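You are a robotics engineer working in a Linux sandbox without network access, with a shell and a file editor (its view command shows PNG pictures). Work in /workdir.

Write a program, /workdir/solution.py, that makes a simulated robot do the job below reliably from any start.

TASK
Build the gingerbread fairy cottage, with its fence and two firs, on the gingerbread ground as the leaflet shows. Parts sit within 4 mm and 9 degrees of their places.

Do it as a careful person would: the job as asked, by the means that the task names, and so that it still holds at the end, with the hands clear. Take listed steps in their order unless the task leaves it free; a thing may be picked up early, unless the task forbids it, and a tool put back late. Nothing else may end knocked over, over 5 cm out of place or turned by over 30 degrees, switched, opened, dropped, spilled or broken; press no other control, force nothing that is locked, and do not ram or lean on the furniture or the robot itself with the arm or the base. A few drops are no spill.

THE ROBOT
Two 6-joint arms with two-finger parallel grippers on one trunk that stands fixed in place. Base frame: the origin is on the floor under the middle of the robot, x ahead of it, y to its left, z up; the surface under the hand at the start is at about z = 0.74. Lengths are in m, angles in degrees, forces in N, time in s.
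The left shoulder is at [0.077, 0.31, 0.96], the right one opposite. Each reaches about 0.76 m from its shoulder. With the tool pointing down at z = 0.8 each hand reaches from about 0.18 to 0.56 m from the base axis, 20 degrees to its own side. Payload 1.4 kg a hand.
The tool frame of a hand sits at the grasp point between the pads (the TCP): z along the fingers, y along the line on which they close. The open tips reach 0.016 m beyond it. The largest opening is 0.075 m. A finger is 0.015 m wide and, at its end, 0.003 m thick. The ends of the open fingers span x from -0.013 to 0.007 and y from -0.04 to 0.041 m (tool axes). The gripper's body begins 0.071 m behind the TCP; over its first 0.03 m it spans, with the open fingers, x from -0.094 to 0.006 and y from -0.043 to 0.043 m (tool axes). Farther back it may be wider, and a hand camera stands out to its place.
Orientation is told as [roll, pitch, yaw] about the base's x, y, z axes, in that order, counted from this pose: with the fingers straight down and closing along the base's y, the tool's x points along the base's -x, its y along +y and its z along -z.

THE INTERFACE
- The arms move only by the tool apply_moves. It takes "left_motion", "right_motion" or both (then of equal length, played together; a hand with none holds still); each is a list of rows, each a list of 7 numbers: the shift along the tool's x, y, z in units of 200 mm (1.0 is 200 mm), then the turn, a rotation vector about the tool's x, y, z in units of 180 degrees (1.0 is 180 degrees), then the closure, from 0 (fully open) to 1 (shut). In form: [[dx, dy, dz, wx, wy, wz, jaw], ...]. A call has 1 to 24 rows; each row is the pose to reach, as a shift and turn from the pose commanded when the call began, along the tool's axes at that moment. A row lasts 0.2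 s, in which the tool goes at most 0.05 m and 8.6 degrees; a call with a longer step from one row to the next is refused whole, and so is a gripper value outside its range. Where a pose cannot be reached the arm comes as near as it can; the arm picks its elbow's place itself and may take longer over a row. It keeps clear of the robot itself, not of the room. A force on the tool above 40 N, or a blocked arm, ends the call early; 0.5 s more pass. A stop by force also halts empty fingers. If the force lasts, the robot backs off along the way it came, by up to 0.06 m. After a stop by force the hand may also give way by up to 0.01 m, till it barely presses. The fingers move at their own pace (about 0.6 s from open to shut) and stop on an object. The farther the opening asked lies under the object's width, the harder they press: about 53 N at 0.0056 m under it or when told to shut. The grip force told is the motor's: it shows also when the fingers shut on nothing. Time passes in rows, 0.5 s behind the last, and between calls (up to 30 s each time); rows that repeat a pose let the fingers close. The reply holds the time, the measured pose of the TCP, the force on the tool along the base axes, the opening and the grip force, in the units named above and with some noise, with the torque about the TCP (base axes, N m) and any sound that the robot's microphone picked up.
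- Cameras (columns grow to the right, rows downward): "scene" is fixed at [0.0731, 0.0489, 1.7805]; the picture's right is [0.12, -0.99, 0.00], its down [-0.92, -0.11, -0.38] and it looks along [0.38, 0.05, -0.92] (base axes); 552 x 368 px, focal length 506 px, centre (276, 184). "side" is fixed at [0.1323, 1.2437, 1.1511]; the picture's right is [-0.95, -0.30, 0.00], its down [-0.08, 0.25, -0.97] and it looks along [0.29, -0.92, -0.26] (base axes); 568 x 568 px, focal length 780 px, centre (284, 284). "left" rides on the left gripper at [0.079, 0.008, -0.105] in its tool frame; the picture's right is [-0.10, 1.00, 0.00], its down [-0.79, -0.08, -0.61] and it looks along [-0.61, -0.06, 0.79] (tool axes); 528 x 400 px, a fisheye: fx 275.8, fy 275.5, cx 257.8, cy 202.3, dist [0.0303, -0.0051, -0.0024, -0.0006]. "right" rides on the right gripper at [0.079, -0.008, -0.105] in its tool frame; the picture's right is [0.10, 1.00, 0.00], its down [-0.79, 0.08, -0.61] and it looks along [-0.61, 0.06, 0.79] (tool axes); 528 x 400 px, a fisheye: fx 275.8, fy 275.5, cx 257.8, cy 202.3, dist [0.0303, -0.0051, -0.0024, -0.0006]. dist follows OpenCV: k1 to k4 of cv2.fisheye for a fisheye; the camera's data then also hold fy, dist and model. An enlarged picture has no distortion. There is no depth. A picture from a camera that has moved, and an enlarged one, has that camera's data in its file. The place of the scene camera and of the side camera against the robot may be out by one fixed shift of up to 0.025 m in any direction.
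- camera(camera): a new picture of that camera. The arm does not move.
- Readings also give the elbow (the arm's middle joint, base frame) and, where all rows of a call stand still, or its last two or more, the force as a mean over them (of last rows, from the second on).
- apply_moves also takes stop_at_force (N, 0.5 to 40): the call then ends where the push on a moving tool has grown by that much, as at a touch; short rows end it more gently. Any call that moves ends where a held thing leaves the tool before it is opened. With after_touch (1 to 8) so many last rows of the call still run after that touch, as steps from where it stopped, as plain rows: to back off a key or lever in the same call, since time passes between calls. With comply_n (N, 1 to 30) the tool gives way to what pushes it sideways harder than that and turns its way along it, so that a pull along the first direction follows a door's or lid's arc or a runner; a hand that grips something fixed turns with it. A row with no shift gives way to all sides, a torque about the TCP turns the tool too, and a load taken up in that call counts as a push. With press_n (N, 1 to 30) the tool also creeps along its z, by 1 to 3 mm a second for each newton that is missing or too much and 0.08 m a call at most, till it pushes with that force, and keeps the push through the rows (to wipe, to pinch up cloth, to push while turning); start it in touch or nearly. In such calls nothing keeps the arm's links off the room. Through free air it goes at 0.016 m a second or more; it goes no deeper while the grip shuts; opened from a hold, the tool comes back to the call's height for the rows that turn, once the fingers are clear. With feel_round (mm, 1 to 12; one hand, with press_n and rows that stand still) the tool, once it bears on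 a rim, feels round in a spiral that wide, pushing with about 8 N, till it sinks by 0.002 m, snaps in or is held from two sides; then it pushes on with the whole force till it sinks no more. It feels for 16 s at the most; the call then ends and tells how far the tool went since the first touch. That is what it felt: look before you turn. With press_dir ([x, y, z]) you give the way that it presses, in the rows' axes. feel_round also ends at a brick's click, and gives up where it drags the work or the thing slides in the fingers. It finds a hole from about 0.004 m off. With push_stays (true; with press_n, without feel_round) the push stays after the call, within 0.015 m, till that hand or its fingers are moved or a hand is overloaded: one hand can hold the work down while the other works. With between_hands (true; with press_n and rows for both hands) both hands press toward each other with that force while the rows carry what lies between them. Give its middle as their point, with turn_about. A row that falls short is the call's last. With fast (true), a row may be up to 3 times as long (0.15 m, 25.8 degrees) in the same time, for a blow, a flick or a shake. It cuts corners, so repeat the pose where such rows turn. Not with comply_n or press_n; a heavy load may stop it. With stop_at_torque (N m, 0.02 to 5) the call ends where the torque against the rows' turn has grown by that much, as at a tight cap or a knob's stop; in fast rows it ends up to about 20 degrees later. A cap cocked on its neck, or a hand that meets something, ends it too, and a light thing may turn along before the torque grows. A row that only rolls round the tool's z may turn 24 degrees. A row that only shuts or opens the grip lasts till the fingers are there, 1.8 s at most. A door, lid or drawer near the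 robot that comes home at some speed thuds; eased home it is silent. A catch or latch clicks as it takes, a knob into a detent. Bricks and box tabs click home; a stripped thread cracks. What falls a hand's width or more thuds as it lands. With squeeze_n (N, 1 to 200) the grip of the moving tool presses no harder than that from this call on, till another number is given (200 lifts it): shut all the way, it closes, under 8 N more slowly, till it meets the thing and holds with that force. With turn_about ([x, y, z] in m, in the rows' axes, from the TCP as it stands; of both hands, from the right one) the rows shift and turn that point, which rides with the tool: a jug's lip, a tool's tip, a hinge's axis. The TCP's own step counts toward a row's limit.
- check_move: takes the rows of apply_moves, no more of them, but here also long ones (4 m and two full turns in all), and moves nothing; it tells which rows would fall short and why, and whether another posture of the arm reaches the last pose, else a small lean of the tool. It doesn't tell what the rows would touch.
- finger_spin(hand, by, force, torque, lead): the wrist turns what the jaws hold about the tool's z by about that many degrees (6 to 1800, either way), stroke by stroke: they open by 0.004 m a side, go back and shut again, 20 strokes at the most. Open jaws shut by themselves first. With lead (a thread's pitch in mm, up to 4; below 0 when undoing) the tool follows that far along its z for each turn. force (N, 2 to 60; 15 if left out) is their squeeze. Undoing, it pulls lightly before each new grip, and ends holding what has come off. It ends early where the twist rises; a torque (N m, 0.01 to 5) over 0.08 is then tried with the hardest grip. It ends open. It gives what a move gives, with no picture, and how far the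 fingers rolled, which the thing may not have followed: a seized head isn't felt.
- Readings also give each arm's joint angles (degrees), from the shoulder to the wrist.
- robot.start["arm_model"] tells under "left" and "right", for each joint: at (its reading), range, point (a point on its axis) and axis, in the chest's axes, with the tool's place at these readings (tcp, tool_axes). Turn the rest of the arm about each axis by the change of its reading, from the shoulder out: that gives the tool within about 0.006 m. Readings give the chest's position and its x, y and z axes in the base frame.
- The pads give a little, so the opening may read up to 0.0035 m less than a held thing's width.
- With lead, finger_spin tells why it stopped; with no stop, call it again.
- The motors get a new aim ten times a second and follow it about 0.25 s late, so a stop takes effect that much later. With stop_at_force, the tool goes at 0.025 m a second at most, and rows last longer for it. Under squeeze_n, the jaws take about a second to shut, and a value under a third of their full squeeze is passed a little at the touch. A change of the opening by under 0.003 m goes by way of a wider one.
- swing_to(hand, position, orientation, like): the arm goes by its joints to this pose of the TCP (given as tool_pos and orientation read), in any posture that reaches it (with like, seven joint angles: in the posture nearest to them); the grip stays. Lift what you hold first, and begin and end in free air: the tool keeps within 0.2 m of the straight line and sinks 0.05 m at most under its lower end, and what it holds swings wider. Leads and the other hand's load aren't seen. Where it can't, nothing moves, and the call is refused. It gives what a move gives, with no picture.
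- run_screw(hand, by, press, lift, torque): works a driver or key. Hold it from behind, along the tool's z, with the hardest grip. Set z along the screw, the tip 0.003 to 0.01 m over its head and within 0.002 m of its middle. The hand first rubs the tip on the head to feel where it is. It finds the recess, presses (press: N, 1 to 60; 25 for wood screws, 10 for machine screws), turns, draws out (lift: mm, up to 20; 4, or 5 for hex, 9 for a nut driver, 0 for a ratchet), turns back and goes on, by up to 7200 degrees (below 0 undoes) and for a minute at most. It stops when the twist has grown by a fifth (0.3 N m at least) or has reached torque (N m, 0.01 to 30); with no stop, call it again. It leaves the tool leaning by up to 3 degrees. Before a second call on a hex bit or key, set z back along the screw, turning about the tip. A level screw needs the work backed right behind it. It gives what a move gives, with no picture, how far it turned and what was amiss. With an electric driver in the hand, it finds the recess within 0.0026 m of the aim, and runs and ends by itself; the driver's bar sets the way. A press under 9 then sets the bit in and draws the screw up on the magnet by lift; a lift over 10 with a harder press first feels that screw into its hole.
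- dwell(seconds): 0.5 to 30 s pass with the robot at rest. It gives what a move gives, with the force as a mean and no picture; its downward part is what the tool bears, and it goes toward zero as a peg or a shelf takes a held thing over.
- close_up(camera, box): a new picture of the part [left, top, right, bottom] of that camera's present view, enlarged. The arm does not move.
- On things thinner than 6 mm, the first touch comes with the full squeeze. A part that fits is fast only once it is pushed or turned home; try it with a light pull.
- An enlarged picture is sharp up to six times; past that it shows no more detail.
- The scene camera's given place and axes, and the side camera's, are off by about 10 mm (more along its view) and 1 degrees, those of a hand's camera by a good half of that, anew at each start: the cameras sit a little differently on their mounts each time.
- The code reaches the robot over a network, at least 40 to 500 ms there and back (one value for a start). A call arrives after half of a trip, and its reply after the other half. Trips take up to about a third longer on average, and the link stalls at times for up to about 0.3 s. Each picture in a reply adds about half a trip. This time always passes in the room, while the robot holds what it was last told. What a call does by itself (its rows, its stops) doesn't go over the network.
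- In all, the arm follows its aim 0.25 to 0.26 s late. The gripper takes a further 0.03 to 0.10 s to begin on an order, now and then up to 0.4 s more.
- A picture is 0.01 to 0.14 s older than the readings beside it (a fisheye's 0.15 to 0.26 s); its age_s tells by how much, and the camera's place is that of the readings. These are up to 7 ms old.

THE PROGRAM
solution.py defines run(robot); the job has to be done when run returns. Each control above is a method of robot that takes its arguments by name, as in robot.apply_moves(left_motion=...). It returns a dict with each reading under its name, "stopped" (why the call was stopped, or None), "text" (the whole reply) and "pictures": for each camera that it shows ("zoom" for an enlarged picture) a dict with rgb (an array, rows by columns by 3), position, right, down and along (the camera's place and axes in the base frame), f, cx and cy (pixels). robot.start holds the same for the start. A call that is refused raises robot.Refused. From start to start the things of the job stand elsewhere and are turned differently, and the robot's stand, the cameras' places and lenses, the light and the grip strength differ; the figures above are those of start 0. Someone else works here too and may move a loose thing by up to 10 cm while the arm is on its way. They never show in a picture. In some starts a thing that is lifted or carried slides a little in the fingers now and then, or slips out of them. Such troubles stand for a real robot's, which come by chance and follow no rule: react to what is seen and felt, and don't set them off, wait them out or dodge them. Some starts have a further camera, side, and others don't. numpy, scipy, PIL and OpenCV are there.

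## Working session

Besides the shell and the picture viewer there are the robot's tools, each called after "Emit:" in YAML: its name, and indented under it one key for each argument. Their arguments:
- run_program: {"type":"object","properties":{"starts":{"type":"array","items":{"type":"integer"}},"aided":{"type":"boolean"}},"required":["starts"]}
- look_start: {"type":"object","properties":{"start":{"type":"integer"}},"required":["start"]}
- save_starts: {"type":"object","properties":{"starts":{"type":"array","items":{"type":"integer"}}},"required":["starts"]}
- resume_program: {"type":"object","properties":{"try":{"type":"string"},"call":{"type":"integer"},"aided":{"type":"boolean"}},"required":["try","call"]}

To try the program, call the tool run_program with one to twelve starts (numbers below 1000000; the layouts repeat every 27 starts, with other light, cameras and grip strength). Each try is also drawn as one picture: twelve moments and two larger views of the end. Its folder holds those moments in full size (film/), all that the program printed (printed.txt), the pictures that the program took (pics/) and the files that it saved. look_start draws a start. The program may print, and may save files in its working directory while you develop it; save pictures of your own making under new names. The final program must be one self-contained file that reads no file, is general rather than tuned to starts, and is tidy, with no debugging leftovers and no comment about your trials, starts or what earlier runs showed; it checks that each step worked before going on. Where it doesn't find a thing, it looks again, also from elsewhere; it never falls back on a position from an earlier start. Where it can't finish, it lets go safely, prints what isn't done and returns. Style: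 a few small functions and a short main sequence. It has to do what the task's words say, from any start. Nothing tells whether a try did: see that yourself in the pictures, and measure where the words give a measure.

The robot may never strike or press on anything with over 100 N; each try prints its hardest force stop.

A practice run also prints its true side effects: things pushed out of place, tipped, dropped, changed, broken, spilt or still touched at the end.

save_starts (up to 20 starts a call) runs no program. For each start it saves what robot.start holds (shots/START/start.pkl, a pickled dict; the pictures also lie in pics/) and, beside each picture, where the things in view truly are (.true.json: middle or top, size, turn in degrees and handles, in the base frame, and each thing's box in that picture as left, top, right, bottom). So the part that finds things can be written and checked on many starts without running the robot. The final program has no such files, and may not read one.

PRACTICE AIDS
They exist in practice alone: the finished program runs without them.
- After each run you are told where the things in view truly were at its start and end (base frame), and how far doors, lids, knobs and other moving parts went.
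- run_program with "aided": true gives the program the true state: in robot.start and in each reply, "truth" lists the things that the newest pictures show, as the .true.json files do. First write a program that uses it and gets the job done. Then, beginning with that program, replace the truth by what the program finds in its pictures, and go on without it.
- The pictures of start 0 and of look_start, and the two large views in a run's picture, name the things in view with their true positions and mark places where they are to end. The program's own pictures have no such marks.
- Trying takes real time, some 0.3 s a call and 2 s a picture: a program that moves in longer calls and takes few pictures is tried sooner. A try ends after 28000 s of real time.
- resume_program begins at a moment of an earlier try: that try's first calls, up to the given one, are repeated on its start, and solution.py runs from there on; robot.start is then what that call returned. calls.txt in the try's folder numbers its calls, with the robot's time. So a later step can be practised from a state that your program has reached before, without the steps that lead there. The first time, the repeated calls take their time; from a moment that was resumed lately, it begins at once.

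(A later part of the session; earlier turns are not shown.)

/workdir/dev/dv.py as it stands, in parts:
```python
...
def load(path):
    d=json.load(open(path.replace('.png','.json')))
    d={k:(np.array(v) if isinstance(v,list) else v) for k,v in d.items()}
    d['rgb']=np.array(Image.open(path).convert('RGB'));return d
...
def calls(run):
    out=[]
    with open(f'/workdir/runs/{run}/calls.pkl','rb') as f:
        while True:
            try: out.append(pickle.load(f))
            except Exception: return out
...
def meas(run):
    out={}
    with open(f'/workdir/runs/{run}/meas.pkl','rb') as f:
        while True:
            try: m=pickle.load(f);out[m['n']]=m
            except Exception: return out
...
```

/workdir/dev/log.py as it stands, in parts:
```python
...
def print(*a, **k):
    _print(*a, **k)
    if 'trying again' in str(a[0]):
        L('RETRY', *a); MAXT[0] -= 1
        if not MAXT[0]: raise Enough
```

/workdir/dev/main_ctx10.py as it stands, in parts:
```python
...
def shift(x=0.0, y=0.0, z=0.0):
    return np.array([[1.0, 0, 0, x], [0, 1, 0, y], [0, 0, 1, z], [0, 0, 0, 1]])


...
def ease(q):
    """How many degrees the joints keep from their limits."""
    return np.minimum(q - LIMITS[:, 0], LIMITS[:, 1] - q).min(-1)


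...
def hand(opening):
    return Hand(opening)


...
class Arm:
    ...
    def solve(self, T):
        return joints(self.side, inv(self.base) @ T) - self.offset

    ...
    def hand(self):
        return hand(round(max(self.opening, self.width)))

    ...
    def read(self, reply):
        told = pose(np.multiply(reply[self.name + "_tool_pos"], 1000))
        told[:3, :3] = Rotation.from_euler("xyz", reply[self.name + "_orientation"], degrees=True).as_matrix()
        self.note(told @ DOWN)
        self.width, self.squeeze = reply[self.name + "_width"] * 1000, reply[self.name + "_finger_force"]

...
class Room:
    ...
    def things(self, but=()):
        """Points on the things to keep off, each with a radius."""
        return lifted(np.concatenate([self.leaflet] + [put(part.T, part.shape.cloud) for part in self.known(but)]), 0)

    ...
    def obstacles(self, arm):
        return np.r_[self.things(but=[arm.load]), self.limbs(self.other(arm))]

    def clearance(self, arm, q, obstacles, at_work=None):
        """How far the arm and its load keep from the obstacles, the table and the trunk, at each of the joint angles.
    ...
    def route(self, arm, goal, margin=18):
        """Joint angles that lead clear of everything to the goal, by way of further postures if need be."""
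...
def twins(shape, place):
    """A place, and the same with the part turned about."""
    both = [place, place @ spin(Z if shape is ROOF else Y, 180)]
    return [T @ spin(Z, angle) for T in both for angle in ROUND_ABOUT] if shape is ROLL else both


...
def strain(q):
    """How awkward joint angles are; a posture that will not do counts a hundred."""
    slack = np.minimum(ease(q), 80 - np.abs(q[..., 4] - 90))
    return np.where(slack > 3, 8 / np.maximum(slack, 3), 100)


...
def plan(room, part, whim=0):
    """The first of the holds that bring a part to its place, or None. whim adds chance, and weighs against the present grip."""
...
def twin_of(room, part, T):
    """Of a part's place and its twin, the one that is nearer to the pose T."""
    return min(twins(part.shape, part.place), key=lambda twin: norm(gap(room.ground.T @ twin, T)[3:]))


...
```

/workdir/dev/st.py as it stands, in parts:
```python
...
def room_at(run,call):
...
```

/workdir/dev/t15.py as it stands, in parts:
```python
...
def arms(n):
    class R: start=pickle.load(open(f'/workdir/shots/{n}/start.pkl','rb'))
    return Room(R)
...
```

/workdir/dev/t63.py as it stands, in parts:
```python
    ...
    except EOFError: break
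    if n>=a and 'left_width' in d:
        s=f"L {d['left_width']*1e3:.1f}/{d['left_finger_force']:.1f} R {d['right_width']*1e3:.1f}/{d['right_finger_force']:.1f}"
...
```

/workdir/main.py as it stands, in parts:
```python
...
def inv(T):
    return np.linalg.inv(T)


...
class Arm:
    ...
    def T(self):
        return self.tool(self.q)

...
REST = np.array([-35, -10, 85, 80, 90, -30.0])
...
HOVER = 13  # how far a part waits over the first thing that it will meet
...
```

```bash
cd /workdir && grep -h "clasp " runs/02[3-6]*/log.txt | awk '{k=$(NF-3); a[k]=a[k] " " $(NF-1) "/" $NF} END{for(k in a) print k":"a[k]}' | sort -n; for s in 34 4 13; do echo "== $s"; ./lg 026_start$s | grep -v -e 'measure True' -e 'stroke' -e start_in -e 'seated' -e push_home -e let_go| cut -c1-200 | tail -32; done
```

```text
clasp: 10.0/5.8 69.7/8.7 70.4/4.0 69.0/7.3 10.1/6.3 69.7/7.1 69.9/6.5 68.9/5.8 68.7/6.5 5.0/6.1 5.8/8.5 5.3/8.1 0.2/0.0 72.6/4.0 70.7/5.7 68.6/6.4 4.6/8.0 4.9/7.2 6.0/24.1 6.5/4.5 28.6/6.3 23.1/6.6 6.6/5.4 17.3/8.2 16.9/8.3 16.9/8.7 10.0/6.1 37.4/6.8 38.5/3.9 37.9/5.7 37.2/7.6 37.6/7.4 17.6/5.7 67.9/8.4 68.5/7.1 6.2/7.7 6.5/9.9 4.4/5.7 5.5/8.2 17.4/4.9 17.6/6.0 17.5/6.4 10.5/4.9 38.2/6.7 37.9/7.4 37.9/7.3 38.1/4.7 70.0/9.8 70.3/3.9 67.7/8.1 6.2/9.1 5.7/8.7 6.0/9.0 48.7/8.2 5.6/8.6 28.1/9.8 27.6/10.8 5.4/9.8 17.4/6.0 17.2/9.6 17.0/9.6 17.5/6.9 17.0/9.9 17.2/9.6 7.0/10.3 4.0/11.3 4.1/20.5 4.3/11.5 7.6/8.9 7.7/10.4 8.6/7.2 70.8/5.7 68.9/5.8 5.5/7.7 6.6/8.5 5.3/7.8 6.4/7.4 16.6/8.4 17.4/9.0 17.2/8.8 4.4/9.9 4.3/9.8 17.2/6.8 36.9/8.0 46.3/5.2 35.3/7.5 37.9/6.8 37.6/8.5 27.9/10.1 27.5/7.4 28.1/6.7
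7: 6.4/9.0 5.3/8.4 4.3/0.1 3.9/2.6 6.1/8.5 5.3/7.8 3.9/0.8 4.7/0.0 6.0/7.8 5.6/8.8 5.3/7.8 5.5/8.7 5.7/8.4 5.1/7.3 5.9/7.6 6.0/6.0 5.9/6.9 5.9/7.9 4.4/16.5 6.2/7.4 5.2/6.6 5.5/9.1 6.0/19.2 6.4/10.2 5.4/8.8 6.1/7.1 5.4/7.4 6.2/16.7 6.4/6.4 4.6/6.4 6.6/9.6 5.0/7.6 5.9/8.8 6.0/7.5 5.7/0.0 4.4/6.6
13: 10.2/1.1 9.8/1.0 10.3/0.2 9.3/2.5 10.2/6.0 9.7/6.3 9.2/5.0 9.7/8.3 10.4/5.5 9.8/6.1 9.4/2.6 9.5/7.4 10.0/3.8 10.1/0.1 9.4/1.6
14: 14.4/5.6
18: 17.2/6.5 17.2/8.0 17.0/8.5 17.3/6.2 16.6/7.7 17.5/9.2 17.3/8.4 17.1/5.6 17.5/4.5
30: 28.8/4.1 29.3/7.3 28.5/8.2
38: 38.2/4.6 38.2/6.5 37.7/5.9 37.9/5.3 37.0/8.9 38.0/6.6 38.3/4.5 37.7/7.4 37.8/7.9 37.6/7.6 38.1/4.7 37.5/6.7 37.3/8.3 38.3/4.1
42: 42.6/8.2 43.6/7.9 43.3/4.2 42.3/5.2 42.2/4.6 43.6/6.1
56: 50.1/0.0
73: 67.9/8.2 69.1/4.7 69.5/5.8 68.4/8.0 68.8/5.4 67.9/8.8 66.9/7.9 68.3/5.6 69.1/4.8 67.2/7.3 68.4/5.9 70.5/5.5 68.5/6.1 69.1/3.8 69.0/4.9 68.2/7.4 68.6/6.7 68.3/7.7 69.1/5.2 69.2/4.9 68.8/5.0 69.2/3.9 67.9/8.6
== 34
 298 646 clasp 7 -> 6.4 10.2
 315 670 TRUE door[1 -1 0.]t0 wind[1 0 0.]t0 fenc[0 0 0.]t0 wall[2 0 0.]t0 wall[0 1 0.]t1
 315 670 STATE built fence
 317 673 plan door left w7 tips [-7.8 33.7 0.] z [0.53 -0.85 0.] cost 9.7;
 324 694 clasp 7 -> 5.4 8.8
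 325 695 carry_in TROUBLE no free way for the left arm
 325 695 RETRY no free way for the left arm; trying again
 327 705 plan door 
 327 705 plan door left w7 tips [-7.1 33.7 0.] z [0.53 -0.85 0.] cost 14.4; right w30 tips [0 13.8 0.3] z [0 0.5 -0.87] cost 10.0; left w30 tips [0 30
 327 705 plan door right w30 tips [0 30.1 -3.4] z [0 -0.95 -0.31] cost 21.6; left w30 tips [0 13.8 -0.3] z [0 0.5 0.87] cost 14.8; right w7 tips [-2.1
 327 705 plan door left w7 tips [-7.1 33.7 0.] z [0.53 -0.85 0.] cost 14.5; right w30 tips [0 13.8 0.3] z [0 0.5 -0.87] cost 10.1; left w30 tips [0 30
 327 705 plan door right w30 tips [0 29.3 -1.8] z [0 -0.99 -0.16] cost 21.5; left w30 tips [0 13.8 -0.3] z [0 0.5 0.87] cost 14.8; right w7 tips [-2.1
 333 745 TRUE door[1 -1 0.]t0 wind[1 0 0.]t0 fenc[0 0 0.]t0 wall[2 0 0.]t0 wall[0 1 0.]t1
 337 754 plan door 
 337 754 plan door 
 337 754 plan door right w30 tips [0 30.1 -3.4] z [0 -0.95 -0.31] cost 21.6; left w30 tips [0 13.8 -0.3] z [0 0.5 0.87] cost 14.9; right w7 tips [2.1 
 337 754 plan door 
 337 754 plan door right w30 tips [0 29.3 -1.8] z [0 -0.99 -0.16] cost 21.6; left w30 tips [0 13.8 -0.3] z [0 0.5 0.87] cost 14.9; right w7 tips [2.1 
 337 754 RETRY no hand can bring the door to its place; trying again
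 337 754 RETRY no hand can bring the door to its place; trying again
 337 754 RETRY no hand can bring the door to its place; trying again
 337 754 RETRY no hand can bring the door to its place; trying again
 337 754 STATE drawn
 337 754 TRUE door[1 -1 0.]t0 wind[1 0 0.]t0 fenc[0 0 0.]t0 wall[2 0 0.]t0 wall[0 1 0.]t1
 341 788 plan door 
 341 788 plan door 
 341 788 plan door right w30 tips [0 30.1 -3.4] z [0 -0.95 -0.31] cost 21.6; left w30 tips [0 13.8 -0.3] z [0 0.5 0.87] cost 14.8; right w7 tips [2.1 
 341 788 plan door 
 341 788 plan door right w30 tips [0 29.3 -1.8] z [0 -0.99 -0.16] cost 21.5; left w30 tips [0 13.8 -0.3] z [0 0.5 0.87] cost 14.8; right w7 tips [2.1 
 341 788 RETRY no hand can bring the door to its place; trying again
 341 788 RETRY no hand can bring the door to its place; trying again
 341 788 end
== 4
 232 629 carry_in TROUBLE the window gable slipped out of the left hand
 232 629 RETRY the window gable slipped out of the left hand; trying again
 238 642 plan window gable left w73 tips [0 91 4.9] z [0 -0.81 0.59] cost 2.3;
 246 665 clasp 73 -> 68.3 7.7
 285 725 carry_in TROUBLE the left arm refused: row 1 steps farther than a row can; nothing moved
 285 725 RETRY the left arm refused: row 1 steps farther than a row can; nothing moved; trying again
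 287 729 plan window gable left w69 tips [-0.4 93.6 4.8] z [0 -0.65 0.76] cost 13.4;
 316 777 measure False [315, 316] window gable [0.6 0.43] moved [0 0 0 0 0 0.] ground [0.25 0.] moved [0 0 0 0 0 0.]
 330 801 measure False [329, 330] window gable [0.61 0.43] moved [0 0 0 0 0 0.] ground [0.22 0.04] moved [0 0 0 0 0 -0.]
 336 816 carry_in TROUBLE the window gable does not go in
 336 816 RETRY the window gable does not go in; trying again
 338 820 plan window gable left w69 tips [1 95.1 6.4] z [0 -0.41 0.91] cost 11.8; right w42 tips [0 21 -2.5] z [0 0 -1.] cost 7.2; left w73 tips [0 90
 351 868 clasp 42 -> 43.6 6.1
 367 902 clasp 73 -> 69.1 5.2
 388 939 TRUE door[0 0 0.]t0 wind[-1 -1 0.]t0
 388 939 STATE built window gable
 392 948 STATE checked doorway gable
 396 958 STATE checked window gable
 398 964 plan wall left w7 tips [-0.8 43.3 0.] z [0.28 -0.96 0.] cost 6.6;
 405 981 clasp 7 -> 6.1 7.1
 426 1019 TRUE door[0 0 0.]t0 wind[-1 -1 0.]t0 wall[0 0 0.]t0
 426 1019 STATE built wall
 428 1025 plan wall 
 430 1029 tow TROUBLE no hand can get at the wall
 430 1029 RETRY no hand can get at the wall; trying again
 432 1034 tow TROUBLE no hand can get at the wall
 432 1034 RETRY no hand can get at the wall; trying again
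 434 1038 tow TROUBLE no hand can get at the wall
 434 1038 RETRY no hand can get at the wall; trying again
 436 1040 tow TROUBLE no hand can get at the wall
 436 1040 RETRY no hand can get at the wall; trying again
 436 1040 end
== 13
 178 538 clasp 73 -> 68.8 5.4
 195 566 TRUE door[-1 1 0.]t0
 195 566 STATE built doorway gable
 197 572 plan window gable left w73 tips [0 91 -4.9] z [0 -0.81 -0.59] cost 1.5;
 206 597 clasp 73 -> 67.9 8.8
 244 662 carry_in TROUBLE the window gable slipped out of the left hand
 244 662 RETRY the window gable slipped out of the left hand; trying again
 250 676 measure False [250, 248] window gable [0.13 0.02] moved [0 0 0 0 0 0.] ground [0.63 0.81] moved [0 0 0 0 0 0.]
 252 682 measure False [252, 250, 248] window gable [0.14 0.1 0.01] moved [0 0 0 0 0 0.] ground [0.67 0.62 0.81] moved [0 0 0 0 0 0.]
 254 689 measure False [254, 252, 250, 248] window gable [0.05 0.1 0.06 0.01] moved [0 0 0 0 0 0.] ground [0.81 0.66 0.61 0.8] moved [0 0 0 0 0 0.]
 256 696 pose window gable [256] [512.9 106.6 754.1] 1.37 0.56
 258 701 pose window gable [256, 258] [512.6 107.5 758.] 1.62 0.75
 258 701 identify window gable True left 0
 260 706 plan window gable left w42 tips [0.3 21 -1.1] z [0.26 0 -0.97] cost 8.6; right w73 tips [0 91.7 4.2] z [0 -0.71 0.71] cost 2.5;
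 267 730 clasp 42 -> 43.3 4.2
 270 736 carry_in TROUBLE the window gable slipped out of the left hand
 270 736 RETRY the window gable slipped out of the left hand; trying again
 274 744 plan window gable left w42 tips [-0.2 21 0.3] z [0.5 0 -0.87] cost 10.3; right w73 tips [0 91.7 -4.2] z [0 -0.71 -0.71] cost 2.4;
 280 766 clasp 42 -> 42.3 5.2
 293 796 clasp 73 -> 66.9 7.9
 297 802 carry_in TROUBLE no free way back for the left arm
 297 802 RETRY no free way back for the left arm; trying again
 297 802 vantage TROUBLE no free way for the left arm
 297 802 locate_ground TROUBLE no free way for the left arm
 297 802 RETRY no free way for the left arm; trying again
 297 802 vantage TROUBLE no free way for the left arm
 297 802 locate_ground TROUBLE no free way for the left arm
 297 802 RETRY no free way for the left arm; trying again
 297 802 vantage TROUBLE no free way for the left arm
 297 802 locate_ground TROUBLE no free way for the left arm
 297 802 RETRY no free way for the left arm; trying again
 297 802 end
```

```bash
cd /workdir && cat dev/st.py dev/resume.py; ls runs/026_start34/ | tr '\n' ' '; ./lg 026_start2 'plan roof' | grep -v -e stroke | cut -c1-200 | sed -n '1,14p'; ./lg 026_start2 'plan ridge' | grep -v -e stroke | cut -c1-200 | sed -n '/ 571 /,/ 625 /p' | head -50
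```

```text
from fake import *
import collections
np.set_printoptions(precision=1,suppress=True,linewidth=220)
def room_at(run,call):
    s=pickle.load(open(f'/workdir/runs/{run}/state{call}.pkl','rb'));room=M.Room(Fake(0))
    for a,d,k in zip(room.arms,s['arms'],s['loads']): a.__dict__.update(d);a.load=None if k is None else room.parts[k]
    room.ground.T,room.leaflet,room.handled=s['ground'],s['leaflet'],s['colours'] is True or s['colours']==DENTED
    for p,e in zip(room.parts,s['parts']):
        vars(p).update(e)
        if p.place is not None: p.place=next(pl for st in LEAFLET for _,pl,_ in st if np.allclose(pl,p.place))
    if 'table' in s: room.racks,room.boards,room.table=s['racks'],s['boards'],s['table']
    return room
def view_at(room,C,n,target):
    p=pic(C[n]);arm=room.arms[C[n][1]['camera']=='right'];arm.load=None;arm.note(camera_pose(p)@inv(arm.told_mount))
    v=View(p,arm.T@arm.mount,np.array(target),[(hand(75),arm.T)],DENTED if room.handled else COLOURS);v.rgb=p['rgb'];return v
_s = pickle.load(open(f'/workdir/runs/{RESUME[0]}/state{RESUME[1]}.pkl', 'rb'))
_first = pickle.load(open(f'/workdir/runs/{RESUME[0]}/calls.pkl', 'rb'))[2]
_init2 = Room.__init__
def _init3(self, robot):
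    robot.n = RESUME[1]
    robot.start = {**_first, **robot.start, 'truth': _first.get('truth'), 'pictures': {n: a['lens'] for n, a in zip(('left', 'right'), _s['arms'])}}
    _init2(self, robot); restore(self, _s)
Room.__init__ = _init3
def learn_arms(room, lead): pass
def glimpse(robot): pass
if _s['parts'][0]['T'] is not None:
    def survey(room): pass
if _s['parts'][0]['place'] is not None:
    def allot(room): pass
    def bring_near(room): pass
    for _p in _s['parts']:
        _p['place'] = next(pl for st in LEAFLET for _, pl, _ in st if np.allclose(pl, _p['place']))
calls.pkl calls.txt film film.png log.txt meas.pkl pics printed.txt solution.py state128.pkl state221.pkl state225.pkl state229.pkl state259.pkl state289.pkl state315.pkl state32.pkl state337.pkl state78.pkl state93.pkl  477 1061 plan roof left w18 tips [0 0 5.5] z [0 0 -1.] cost 11.2; right w7 tips [-26.1 1 0.] z [0.87 0.5 0.] cost 6.4;
 480 1073 measure True [477, 480] roof [0.77 0.79] moved [-1.5 0.5 -0.2 -0.2 0.1 0.]
 484 1082 clasp 18 -> 17.2 8.0
 489 1093 measure True [489, 487] roof [0.7 0.74] moved [2.2 0.2 -0.2 0.1 0 -0.1]
 489 1093 approach TROUBLE no free way for the right arm
 489 1093 carry_in TROUBLE no free way for the right arm
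 489 1093 RETRY no free way for the right arm; trying again
 491 1098 measure True [491] ground [0.69] moved [-0.3 -1.1 -0.3 0 0 0.1]
 491 1098 plan roof left w18 tips [-1.5 -0.2 3.2] z [0 0 -1.] cost 12.5; right w7 tips [-26.1 1 0.] z [0.87 0.5 0.] cost 7.3;
 496 1112 measure True [496, 494] roof [0.72 0.75] moved [-0.1 0.2 0.1 -0.2 -0.1 -0.1]
 498 1117 measure True [496, 494, 498] roof [0.73 0.75 0.66] moved [0.1 0.9 -1.9 -0.1 -0.1 -0.]
 504 1132 clasp 7 -> 5.7 8.4
 508 1137 let_go left 30
 513 1148 measure True [512, 513] roof [0.68 0.54] moved [0.4 -0.5 0.3 0.1 0.2 0.4] ground [0.74 0.59] moved [-2.3 2.7 0.7 0 0.1 -0.1]
 571 1260 clasp 13 -> 9.7 6.3
 576 1270 measure False [575, 576] ridge roll [0.72 0.68] moved [0 0 0 0 0 0.] ground [0 0.2] moved [0 0 0 0 0 0.]
 578 1276 measure False [578, 575, 576] ridge roll [0.64 0.72 0.68] moved [0 0 0 0 0 0.] ground [0 0 0.2] moved [0 0 0 0 0 0.]
 580 1281 measure False [580, 578, 575, 576] ridge roll [0.72 0.64 0.73 0.68] moved [0 0 0 0 0 0.] ground [0 0 0 0.15] moved [0 0 0 0 0 0.]
 580 1281 carry_in TROUBLE the ridge roll cannot be made out over its place
 580 1281 RETRY the ridge roll cannot be made out over its place; trying again
 582 1289 measure True [582] ground [0.66] moved [1.6 1.5 0.5 0.1 -0.1 0.]
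 582 1289 plan ridge roll right w11 tips [0 -2.7 0.6] z [0 -0.87 0.5] cost 22.2; left w13 tips [0 0.7 40.7] z [0 -0.71 -0.71] cost 14.8; right w13 tip
 587 1329 measure True [587, 585] ridge roll [0.55 0.5] moved [-0.3 2.2 -1.9 0 0 0.]
 589 1332 measure True [587, 585, 589] ridge roll [0.56 0.52 0.74] moved [1.3 -0.2 -0.3 -0.1 -0.1 -0.3]
 594 1344 clasp 13 -> 9.2 5.0
 598 1349 let_go right 50
 603 1362 measure True [603, 601] ridge roll [0.52 0.7] moved [0.4 -0.4 0.6 0 -0.2 -0.1]
 603 1362 approach TROUBLE no free way for the right arm
 603 1362 carry_in TROUBLE no free way for the right arm
 603 1362 RETRY no free way for the right arm; trying again
 605 1368 measure True [605] ground [0.7] moved [-2.3 1.2 -1.3 -0.2 0 -0.9]
 605 1368 plan ridge roll left w10 tips [-0.2 -0.3 40.] z [0 -0.7 -0.71] cost 12.2;
 610 1381 measure False [609, 610] ridge roll [0.67 0.74] moved [0 0 0 0 0 -0.] ground [0 0.06] moved [0 0 0 0 0 -0.]
 612 1387 measure True [612, 609, 610] ridge roll [0.61 0.67 0.73] moved [0.2 0.1 -0.3 0.1 0 0.1] ground [0.43 0 0.73] moved [0.3 -1.7 1.3 0 0.1 0.6]
 615 1394 lay_on True [-0.8 1.6 0.1 0.2 0.2 -0.2] F [-0.2, 0.8, 1.2]
 617 1394 measure True [616, 617] ridge roll [0.38 0.73] moved [0 0 0.1 0.3 -0.1 0.4] ground [0.51 0.69] moved [1.1 1.2 -0.3 0 0 -0.2]
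 617 1394 seated ridge roll True [-1.6 2 1.7 0.5 0.2 0.]
 617 1394 seated ridge roll True [-1.6 2 1.7 0.5 0.2 0.]
 621 1400 let_go left 50
 623 1400 measure True [622, 623] ridge roll [0.31 0.82] moved [-1.1 -1.7 1.9 0.2 -0.2 -0.4] ground [0.47 0.69] moved [-1.4 -1.5 0.7 0 0 0.2]
 623 1400 seated ridge roll True [-1.1 -0.4 1.8 0.8 -0.3 -0.]
 623 1400 TRUE door[-1 -1 0.]t1 wind[-1 0 0.]t0 door[0 -1 0.]t0 fenc[1 0 0.]t0 wall[0 -1 0.]t1 wall[0 -1 0.]t0 roof[1 0 1.]t45 roof[-1 1 1.]t45 ridg[-
 623 1400 STATE built ridge roll
 625 1406 measure True [625] forked fir half [0.69] moved [-0.4 1.2 -0.4 0 -0.1 -0.5]
```

```bash
cd /workdir && cat src/30_vision.py; ls runs/026_start2/pics | sed -n '/57[0-9]\|58[0-9]/p' | head -20; cat mont.py
```

```text
# ---------------------------------------------------------------- measuring in pictures

# log(red / green) and log(green / blue) of each material under neutral light, and how far they may stray
COLOURS = dict(ginger=(0.42, 0.42, 0.16), red=(0.73, 0.16, 0.22), fir=(-0.26, 0.48, 0.14), lawn=(-0.1, 0.52, 0.14),
               cocoa=(0.33, 0.18, 0.12), wafer=(0.19, 0.48, 0.11))
DENTED = dict(COLOURS, red=(0.64, 0.19, 0.24), fir=(-0.17, 0.44, 0.18))  # the same once fingers have left their mark
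FIRM = np.zeros(3)  # the squash of a thing that no hand has gripped


class View:
    """An undistorted picture with the pose of its camera, and the hands and other things that may hide something."""

    def __init__(self, picture, T, target, hands=(), colours=COLOURS):
        self.T, self.f, self.centre = T, float(picture["f"]), np.float32([picture["cx"], picture["cy"]])
        self.range, self.colours = norm(target - T[:3, 3]), colours
        self.hands = self.blockers = list(hands)
        rgb = cv2.GaussianBlur(np.float32(picture["rgb"]), (0, 0), 0.8)
        red, green, blue = cv2.split(np.log(rgb + 3))
        self.layers = cv2.merge([red - green, green - blue, green / 2, np.log(rgb[..., 2] + 30)])

    def pixels(self, seen):
        """Where points of the camera's frame show."""
        return self.centre + self.f * seen[..., :2] / np.maximum(seen[..., 2:], 1)


def sample(image, pixels):
    pixels = np.float32(pixels)
    return cv2.remap(image, pixels[..., 0], pixels[..., 1], cv2.INTER_LINEAR)


def likeness(layers, colour):
    """From 0 to 1, how well a colour matches a material."""
    *wanted, leeway = colour
    return 1 / (1 + (norm(layers[..., :2] - np.float32(wanted)) / leeway) ** 4)


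def in_sight(eye, points, blockers):
    """Which points no blocker hides. A blocker is a shape with its pose."""
    free = np.ones(len(points), bool)
    for shape, T in blockers:
        local = put(inv(T), np.r_[points, [eye]])
        start, way, length = local[:-1], unit(local[-1] - local[:-1]), norm(local[-1] - local[:-1]) - 35
        nearest = np.einsum("ni,ni->n", shape.middle - start, way)
        near = np.nonzero(free & (norm(start + nearest[:, None] * way - shape.middle) < shape.radius))[0]
        steps = (nearest[near, None] + np.arange(-shape.radius, shape.radius, 5)).clip(3, length[near, None])
        free[near] = shape.distance(start[near, None] + steps[..., None] * way[near, None]).min(1) > -1
    return free


def features(shape, T, eye, blockers, every=1):
    """The icing and the outlines that show from the eye: (is icing, colour, rows of place, direction, outward).

    Left out are outlines with icing in front of them, and a foot that may stand in a rack.
    """
    local = put(inv(T), eye[None])[0]
    facing = np.einsum("ni,ni->n", shape.icing[:, 2], unit(local - shape.icing[:, 0]))
    groups = [(True, shape.prisms[0].colour, shape.icing[facing > 0.2][::every])]
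    beads = shape.icing[facing > -0.02, 0][::every] - local
    for prism, edges in zip(shape.prisms, shape.edges):
        outline = edges[np.einsum("nki,ni->nk", edges[:, 2:], local - edges[:, 0]).prod(1) < 0][::every]
        rays = outline[:, 0] - local
        depth = unit(rays) @ beads.T
        outline = outline[~np.any((norm(beads) ** 2 - depth ** 2 < 2 ** 2) & (depth < norm(rays)[:, None]), 1)]
        groups.append((False, prism.colour, np.concatenate([outline[:, :2], outline[:, 2:].sum(1, keepdims=True)], 1)))
    points = put(T, np.concatenate([rows[:, 0] for _, _, rows in groups]))
    standing = put(T, shape.cloud)[:, 2].max() > LAWN + 25
    free = in_sight(eye, points, blockers) & (points[:, 2] > (RACK + 1) * standing)
    shares = np.split(free, np.cumsum([len(rows) for _, _, rows in groups]))
    return [(icing, colour, rows[share]) for (icing, colour, rows), share in zip(groups, shares) if share.any()]


def insight(shape, T, eye, blockers):
    """What a picture from the eye would tell about a pose, as an information matrix."""
    total, local = np.zeros((6, 6)), put(inv(T), eye[None])[0]
    for icing, _, rows in features(shape, T, eye, blockers, every=4):
        across = unit(np.cross(rows[:, 1], local - rows[:, 0]))
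        J = np.c_[across, np.cross(rows[:, 0] - shape.middle, across) / shape.radius]
        total += J.T @ J * (1 if icing else 0.4)
    return total * 300 / norm(local - shape.middle)


def trace(view, seen, icing, colour, rows, reach):
    """Seeks each feature across its line, up to reach from where the pose seen from the camera puts it.

    Gives rows of the place on the shape, the line's normal in the picture and the pixel found,
    and how many features lie in the picture at all.
    """
    place = put(seen, rows[:, 0])
    pixel, ahead, outward = (view.pixels(place + step) for step in
                             (0, rows[:, 1] @ seen[:3, :3].T, rows[:, 2] @ seen[:3, :3].T))
    normal = unit(ahead - pixel) @ np.array([[0, 1], [-1, 0]])
    normal *= np.where(np.einsum("ni,ni->n", normal, outward - pixel) < 0, -1, 1)[:, None]
    shown = np.all((pixel > 4) & (pixel < np.array(view.layers.shape[1::-1]) - 5), 1)
    if not shown.any():
        return np.zeros((0, 7)), 0
    rows, pixel, normal = rows[shown], pixel[shown], normal[shown]
    step = max(0.25 * view.f / np.median(place[:, 2]), 0.4)  # pixels for a quarter of a mm
    span = 8 if icing else 5
    count = round(4 * reach) + span
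    offsets = np.arange(-count, count + 1) * step
    profile = sample(view.layers, pixel[:, None] + offsets[:, None] * normal[:, None])
    match = likeness(profile, view.colours[colour])
    before, here, after = np.s_[:, :-2 * span], np.s_[:, span:-span], np.s_[:, 2 * span:]
    if icing:
        bright = gaussian_filter1d(profile[..., 3], 2, axis=1)
        gate = (bright[here] - np.maximum(bright[before], bright[after])) * np.maximum(match[before], match[after]) / 0.3
        strength = bright[here]
    else:
        strength = norm(gaussian_filter1d(profile[..., :3], 1.5, axis=1, order=1))[here]
        gate = match[before] - match[after] / (1 + (norm(profile[before] - profile[after]) / 0.45) ** 4)
    peak = (strength[:, 1:-1] >= strength[:, :-2]) & (strength[:, 1:-1] > strength[:, 2:]) & (gate[:, 1:-1] > 0.3)
    offsets = offsets[span:-span]
    merit = peak * np.minimum(gate[:, 1:-1], 1) * (2 - np.abs(offsets[1:-1]) / offsets[-1])
    found = np.nonzero(peak.any(1))[0]
    best = merit[found].argmax(1) + 1
    a, b, c = (strength[found, best + k] for k in (-1, 0, 1))
    offset = offsets[best] + step * 0.5 * (a - c) / (a - 2 * b + c)
    return np.c_[rows[found, 0], normal[found], pixel[found] + offset[:, None] * normal[found]], len(rows)


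def misses(view, seen, traced):
    """By how many mm the traced features miss, and how that changes with the thing's pose and size and the camera's pose."""
    place, normal = put(seen, traced[:, :3]), traced[:, 3:5]
    miss = np.einsum("ni,ni->n", view.pixels(place) - traced[:, 5:], normal) * place[:, 2] / view.f
    slope = np.c_[normal, -np.einsum("ni,ni->n", normal, place[:, :2]) / place[:, 2]]
    own, point = slope @ unit(seen[:3, :3].T).T, traced[:, :3] * norm(seen[:3, :3].T)
    return miss, np.c_[own, np.radians(np.cross(point, own)), own * point, -slope, -np.radians(np.cross(place, slope))]


def fit(things, views, reaches=(5, 4, 3, 2, 1.5, 1, 1)):
    """Adjusts things and cameras together until the shapes lie on the pictures; the last camera stays as it is.

    things: for each its shape, its presumed pose, how far that may be off (six numbers, own axes)
    and by what share it may be squashed along each axis. Each picture's blur may shift all outlines a little.
    Gives the poses, and for each thing and view the share of its features that agree.
    """
    shapes, count = [thing[0] for thing in things], len(things)
    poses = presumed = np.array([thing[1] for thing in things] + [view.T for view in views])
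    doubts = np.full((len(poses), 9), 1e-4)
    doubts[:count] += [np.r_[off, squash] for _, _, off, squash in things]
    extra = usual = -0.5 * doubts[:, 6:]  # the strain of a thing, the blur of a picture
    doubts[count:-1, :6], doubts[count:, 6] = (1.5, 1.5, 1.5, 0.3, 0.3, 0.3), 0.2
    groups = [(k, count + j, group) for k, shape in enumerate(shapes) for j, view in enumerate(views)
              for group in features(shape, poses[k], view.T[:3, 3], [*zip(shapes, poses), *view.blockers])]

    def seen(k, j):
        return views[j - count], inv(poses[j]) @ poses[k] * np.exp([*extra[k], 0])

    for reach in reaches:
        traces = [(k, j, not group[0], *trace(*seen(k, j), *group, reach)) for k, j, group in groups]
        for _ in range(3):
            H, g = np.diag(doubts.ravel() ** -2), (np.c_[gap(presumed, poses), extra - usual] / doubts ** 2).ravel()
            agree, shown = np.zeros((count, len(views))), np.full((count, len(views)), 20.0)
            for k, j, outline, traced, number in traces:
                miss, J = misses(*seen(k, j), traced)
                miss, J = miss + outline * extra[j, 0], np.c_[J, np.full(len(J), outline)]
                at, weighted = np.r_[9 * k:9 * k + 9, 9 * j:9 * j + 7], J.T * (2 / (1 + (miss / (0.35 * reach)) ** 2) ** 2)
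                H[np.ix_(at, at)] += weighted @ J
                g[at] += weighted @ miss
                agree[k, j - count] += np.sum(np.abs(miss) < 0.6)
                shown[k, j - count] += number
            change = -np.linalg.solve(H, g).reshape(-1, 9)
            poses, extra = poses @ nudge(change[:, :6]), extra + change[:, 6:]
    return poses[:count], agree / shown


# ---------------------------------------------------------------- seeking in pictures

def unexplained(view):
    """A mask of the pixels that no blocker covers."""
    mask = np.ones(view.layers.shape[:2], np.uint8)
    for shape, T in view.blockers:
        for cover in shape.covers:
            seen = put(inv(view.T) @ T, cover)
            if seen[:, 2].min() > 20:
                cv2.fillPoly(mask, [np.int32(view.pixels(seen))], 0)
    return cv2.erode(mask, np.ones((3, 3), np.uint8))


def hints(view, shape):
    """Maps of a picture for a shape's probes (its material, its second material, icing), and its pixels to the mm."""
    scale = view.f / view.range
    kernel = np.ones((2 * round(2 * scale) + 3,) * 2, np.uint8)
    lines = cv2.morphologyEx(view.layers[..., 3], cv2.MORPH_TOPHAT, kernel)
    maps = [likeness(view.layers, view.colours[prism.colour]) for prism in (shape.prisms[0], shape.prisms[-1])]
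    maps[0] = cv2.morphologyEx(maps[0], cv2.MORPH_CLOSE, kernel)
    maps.append((lines / 0.35).clip(0, 1) * maps[0])
    return cv2.merge(maps) * unexplained(view)[..., None], scale


def guesses(view, shape, rests, count=30000):
    """Poses that put a point of the shape on a pixel of its colour; rests are its poses but for place and heading."""
    rows, columns = np.nonzero(hints(view, shape)[0][..., 0] > 0.6)
    if len(rows) < 30:
        return np.zeros((0, 4, 4))
    rays = lifted((np.c_[columns, rows] - view.centre)[RANDOM.integers(len(rows), size=count)] / view.f, 1) @ view.T[:3, :3].T
    poses = spin(Z, RANDOM.uniform(0, 360, count)) @ RANDOM.choice(rests, count)
    points = put(poses, RANDOM.choice(shape.probes[shape.probes[:, 3] > 0, :3], (count, 1)))[:, 0]
    poses[:, :3, 3] += view.T[:3, 3] + rays * (points[:, 2:] - view.T[2, 3]) / np.minimum(rays[:, 2:], -0.1) - points
    return poses


def rating(shape, poses, views, maps, every):
    """How well the shape's probes, in each of the poses, match the pictures."""
    points, weights = shape.probes[::every, :3], shape.probes[::every, 3:] * every
    total = np.zeros(len(poses))
    for view, image in zip(views, maps):
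        for first in range(0, len(poses), 2000):
            seen = np.float32(inv(view.T) @ poses[first:first + 2000])
            seen[np.einsum("ni,ni->n", seen[:, :3, 2], seen[:, :3, 3]) > 0, :, 2] *= -1  # the face towards the camera
            found = sample(image, view.pixels(put(seen, points)))
            total[first:first + 2000] += found.reshape(len(seen), -1) @ weights.ravel()
    return total / len(views)


def seek(shape, poses, spread, views):
    """The best few poses that can be bred from the given ones, varied by spread along their own axes."""
    sharp = [hints(view, shape) for view in views]
    for blur, rounds in (3, ((7, 1500, 0), (2, 200, 1), (2, 100, 0.6))), (1, ((1, 60, 0.5), (1, 30, 0.3), (1, 6, 0.15))):
        maps = [cv2.GaussianBlur(image, (0, 0), blur * scale) for image, scale in sharp]
        for every, keep, scale in rounds:
            if scale:
                changes = nudge(RANDOM.normal(size=(1500 // len(poses) + 1, len(poses), 6)) * spread * scale)
                poses = np.r_[poses, (poses @ changes).reshape(-1, 4, 4)]
            poses = poses[np.argsort(-rating(shape, poses, views, maps, every))]
            cells = np.round(put(poses, shape.middle[None])[:, 0] / 12)
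            _, firsts = np.unique(cells, axis=0, return_index=True)
            poses = poses[np.union1d(np.sort(firsts)[:keep // 2], np.arange(min(keep // 2, len(poses))))]
    return poses, rating(shape, poses, views, maps, 1)


570_zoom.json
570_zoom.png
575_zoom.json
575_zoom.png
576_zoom.json
576_zoom.png
579_zoom.json
579_zoom.png
581_zoom.json
581_zoom.png
583_zoom.json
583_zoom.png
586_zoom.json
586_zoom.png
import sys
from PIL import Image
def mont(files,out,cols=2,scale=1):
    ims=[Image.open(f).convert('RGB') for f in files]
    ims=[i.resize((int(i.width*scale),int(i.height*scale)),Image.LANCZOS) for i in ims]
    w=max(i.width for i in ims);h=max(i.height for i in ims)
    rows=(len(ims)+cols-1)//cols
    M=Image.new('RGB',(w*cols,h*rows))
    for k,i in enumerate(ims): M.paste(i,((k%cols)*w,(k//cols)*h))
    M.save(out)
if __name__=='__main__':
    mont(sys.argv[4:],sys.argv[1],int(sys.argv[2]),float(sys.argv[3]))
```

```bash
cd /workdir && ls runs/026_start2/pics | wc -l; python3 - <<'E'
import pickle,cv2,numpy as np
f=open('/workdir/runs/026_start2/calls.pkl','rb'); n=0; ims=[]
while n<=612:
    name,kw,d=pickle.load(f)
    if n in (575,576,578,580,609,610):
        p=d['pictures']['zoom']; im=cv2.imdecode(p['rgb'],1); ims.append(cv2.resize(im,(420,420))); print(n,kw,im.shape,p['f'])
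    n+=1
cv2.imwrite('/workdir/v/roll_views.png',np.vstack([np.hstack(ims[:3]),np.hstack(ims[3:])])[...,::-1])
E
```

```text
460
575 {'camera': 'left', 'box': [77.0, 14.0, 305.0, 241.0]} (528, 528, 3) 468.2
576 {'camera': 'right', 'box': [99.0, 0.0, 429.0, 330.0]} (528, 528, 3) 312.5
578 {'camera': 'left', 'box': [132.0, 0.0, 366.0, 234.0]} (528, 528, 3) 478.6
580 {'camera': 'left', 'box': [63.0, 14.0, 286.0, 238.0]} (528, 528, 3) 457.9
609 {'camera': 'right', 'box': [201.0, 0.0, 413.0, 212.0]} (528, 528, 3) 500.9
610 {'camera': 'left', 'box': [96.0, 0.0, 404.0, 309.0]} (528, 528, 3) 342.3
```

View /workdir/v/roll_views.png

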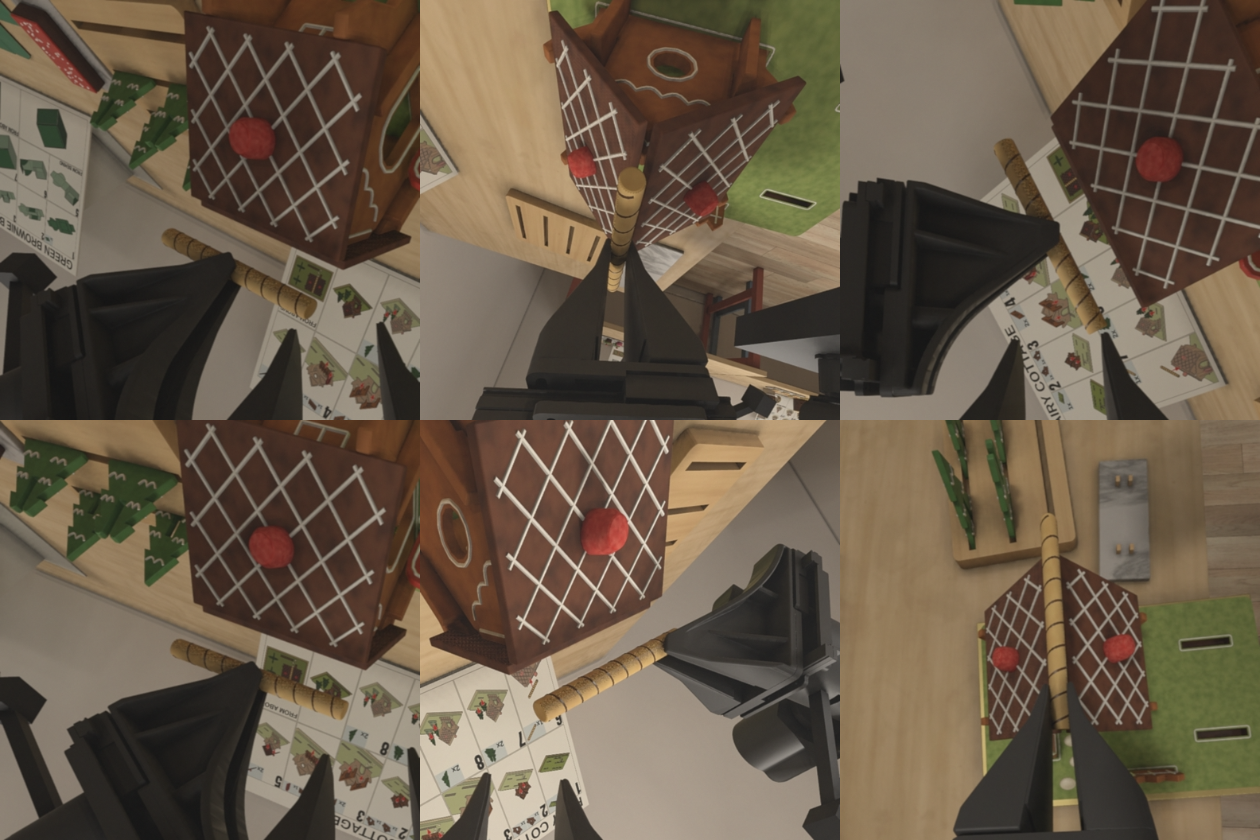

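```bash
cd /workdir/dev && cat dv.py | head -40; cat >> st.py <<'E'
def replay(run,call,held=None):
    "room at a call: last state, then measured poses, arms as read; held=(arm index, part index, clasp call)"
    import glob
    st=max(n for n in(int(f.split('state')[-1][:-4]) for f in glob.glob(f'/workdir/runs/{run}/state*.pkl')) if n<=call)
    room=room_at(run,st);C=[];f=open(f'/workdir/runs/{run}/calls.pkl','rb')
    for n in range(call+1):
        name,kw,d=pickle.load(f);d.pop('pictures');C.append(d)
    def arms_at(n):
        d=next(d for d in C[n::-1] if 'left_width' in d)
        for a in room.arms: a.read(d);a.aim=a.q;a.opening=a.width
    f=open(f'/workdir/runs/{run}/meas.pkl','rb');ms=[]
    while True:
        try: m=pickle.load(f)
        except EOFError: break
        if st<m['n']<=call and m['ok']: ms.append(m)
    if held:
        arm,part=room.arms[held[0]],room.parts[held[1]]
        m=[m for m in ms if m['names'][0]==part.shape.name][-1];arms_at(max(held[2],m['n']));part.T=m['after'][0];arm.load,arm.grasp=part,inv(part.T)@arm.T
    arms_at(call);return room
E
cat > t64.py <<'E'
from st import *
room=replay('026_start34',325,(0,5,324));arm=room.arms[0];part=arm.load
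ob=room.obstacles(arm);print(arm.q,part.centre,room.clearance(arm,arm.q[None],ob))
h=plan(room,part);print(h.arm.name,h.cost,type(h.then))
goal=arm.solve(shift(z=part.entry+HOVER)@room.ground.T@twin_of(room,part,h.then)@arm.grasp);print(goal,room.clearance(arm,goal[None],ob))
for m in 18,12,8,4:
    t=time.time();print(m,[room.route(arm,goal,m) is not None for _ in range(3)],time.time()-t)
room=replay('026_start13',297,(1,1,293));arm=room.arms[0]
ob=room.obstacles(arm);print(arm.q,room.clearance(arm,np.array([arm.q,REST]),ob),room.arms[1].q)
for m in 18,12,8,4:
    t=time.time();print(m,[room.route(arm,REST,m) is not None for _ in range(3)],time.time()-t)
E
python3 t64.py
```

```text
import sys,json,pickle,time
sys.path.insert(0,'/workdir')
import main as M
from main import *
from PIL import Image
np.set_printoptions(precision=2,suppress=True,linewidth=170)
def load(path):
    d=json.load(open(path.replace('.png','.json')))
    d={k:(np.array(v) if isinstance(v,list) else v) for k,v in d.items()}
    d['rgb']=np.array(Image.open(path).convert('RGB'));return d
def camT(p):
    R=np.c_[p['right'],p['down'],p['along']];u,_,v=np.linalg.svd(R)
    T=np.eye(4);T[:3,:3]=u@v;T[:3,3]=np.array(p['position'])*1e3;return T
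def save(f,im): Image.fromarray(np.uint8(im)).save(f)
def tile(ims,cols,f=None):
    h=max(i.shape[0] for i in ims);w=max(i.shape[1] for i in ims);rows=-(-len(ims)//cols)
    o=np.zeros((h*rows,w*cols,3),np.uint8)
    for k,i in enumerate(ims): o[k//cols*h:k//cols*h+i.shape[0],k%cols*w:k%cols*w+i.shape[1]]=i
    if f: save(f,o)
    return o
def rectify(rgb,view,T,xr,yr,z,s=6,lines=(),gridstep=10,gain=1.4):
    xs=np.arange(xr[0],xr[1],1/s)+.5/s;ys=np.arange(yr[1],yr[0],-1/s)-.5/s
    A,B=np.meshgrid(xs,ys)
    uv=view.pixels(put(inv(view.T)@T,np.stack([A,B,0*A+z],-1))).astype(np.float32)
    im=np.uint8(np.clip(cv2.remap(rgb,uv[...,0],uv[...,1],cv2.INTER_CUBIC)*gain,0,255))
    o=im.copy()
    if gridstep:
      for x in range(int(np.ceil(xr[0]/gridstep))*gridstep,int(xr[1]),gridstep):
        u=int((x-xr[0])*s);cv2.line(o,(u,0),(u,im.shape[0]),(0,255,255),1)
      for y in range(int(np.ceil(yr[0]/gridstep))*gridstep,int(yr[1]),gridstep):
        v=int((yr[1]-y)*s);cv2.line(o,(0,v),(im.shape[1],v),(0,255,255),1)
      im=cv2.addWeighted(im,.7,o,.3,0)
      for x in range(int(np.ceil(xr[0]/10))*10,int(xr[1]),10): cv2.putText(im,str(x),(int((x-xr[0])*s)+1,10),0,.4,(0,0,255))
      for y in range(int(np.ceil(yr[0]/10))*10,int(yr[1]),10): cv2.putText(im,str(y),(0,int((yr[1]-y)*s)-2),0,.4,(0,0,255))
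    for p in lines:
        cv2.circle(im,(int(((p[0]-xr[0])*s-.5)*8),int(((yr[1]-p[1])*s-.5)*8)),10,(0,80,255),-1,cv2.LINE_AA,3)
    return im
def overlay(rgb,view,items,scale=1):
    im=cv2.resize(np.uint8(rgb),None,fx=scale,fy=scale,interpolation=cv2.INTER_CUBIC)
    for shape,T in items:
[ 44.6  60.2  51.5  39.8  67.7 -42.2] [ 451.1 -126.4  802. ] [4.4]
left 21.42052752139459 <class 'main.Hold'>Traceback (most recent call last):
  File "/workdir/dev/t64.py", line 5, in <module>
    goal=arm.solve(shift(z=part.entry+HOVER)@room.ground.T@twin_of(room,part,h.then)@arm.grasp);print(goal,room.clearance(arm,goal[None],ob))
                                                           ~~~~~~~^^^^^^^^^^^^^^^^^^
  File "/workdir/main.py", line 1638, in twin_of
    return min(twins(part.shape, part.place), key=lambda twin: norm(gap(room.ground.T @ twin, T)[3:]))
  File "/workdir/main.py", line 1638, in <lambda>
    return min(twins(part.shape, part.place), key=lambda twin: norm(gap(room.ground.T @ twin, T)[3:]))
                                                                    ~~~^^^^^^^^^^^^^^^^^^^^^^^^^
  File "/workdir/main.py", line 65, in gap
    D = inv(A) @ B
        ~~~~~~~^~~
ValueError: matmul: Input operand 1 does not have enough dimensions (has 0, gufunc core with signature (n?,k),(k,m?)->(n?,m?) requires 1)
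```

```bash
cd /workdir/dev && cat > t64.py <<'E'
from st import *
room=replay('026_start34',325,(0,5,324));arm=room.arms[0];part=arm.load
ob=room.obstacles(arm);print(arm.q,part.centre,room.clearance(arm,arm.q[None],ob))
for tw in twins(part.shape,part.place):
    goal=arm.solve(shift(z=part.entry+HOVER)@room.ground.T@tw@arm.grasp);print(goal,ease(goal),room.clearance(arm,goal[None],ob))
    T=room.ground.T@tw;g=arm.grip
    q=arm.solve(np.array([T@g.T,T@g.away,shift(z=12)@T@g.T,shift(z=25)@T@g.T]));print(' ',strain(q),room.clearance(arm,q,room.things(but=[part]),hand(19)))
    if ease(goal)>0:
      for m in 18,12,8,4:
        t=time.time();print(m,[room.route(arm,goal,m) is not None for _ in range(3)],time.time()-t)
room=replay('026_start13',297,(1,1,293));arm=room.arms[0]
ob=room.obstacles(arm);print(arm.q,room.clearance(arm,np.array([arm.q,REST]),ob),room.arms[1].q,room.arms[1].load.centre)
for m in 18,12,8,4:
    t=time.time();print(m,[room.route(arm,REST,m) is not None for _ in range(3)],time.time()-t)
t=time.time();room.clearance(arm,arm.q+np.random.randn(100,6)*20,ob);print(time.time()-t,len(ob))
t=time.time();room.clearance(arm,arm.q+np.random.randn(1,6)*20,ob);print(time.time()-t)
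E
python3 t64.py
```

```text
[ 44.6  60.2  51.5  39.8  67.7 -42.2] [ 451.1 -126.4  802. ] [4.4]
[ 29.2   2.2 144.6  -2.4 102.   18.2] 30.391436991907227 [5.2]
  [0.3 0.3 0.3 0.3] [0.8 4.2 6.3 7.1]
18 [False, False, False] 8.480244159698486
12 [False, True, False] 7.8432018756866455
8 [True, True, True] 6.096416234970093
4 [False, False, True] 7.526439428329468
[  21.6   40.    90.    75.7   82.6 -168.8] -50.77397360171224 [-6.4]
  [100. 100. 100. 100.] [-10.4  -5.5  -6.8  -6.4]
[ 61.1  49.   98.2 -52.1 142.2 -87.1] [15.2 30.9] [24.2 15.8 83.2 38.2 92.   4.7] [ 501.5 -107.   994.3]
18 [False, False, False] 5.592077255249023
12 [True, False, False] 5.002509593963623
8 [False, True, True] 6.823103427886963
4 [False, True, True] 6.93092679977417
0.0598905086517334 6652
0.004265308380126953
```

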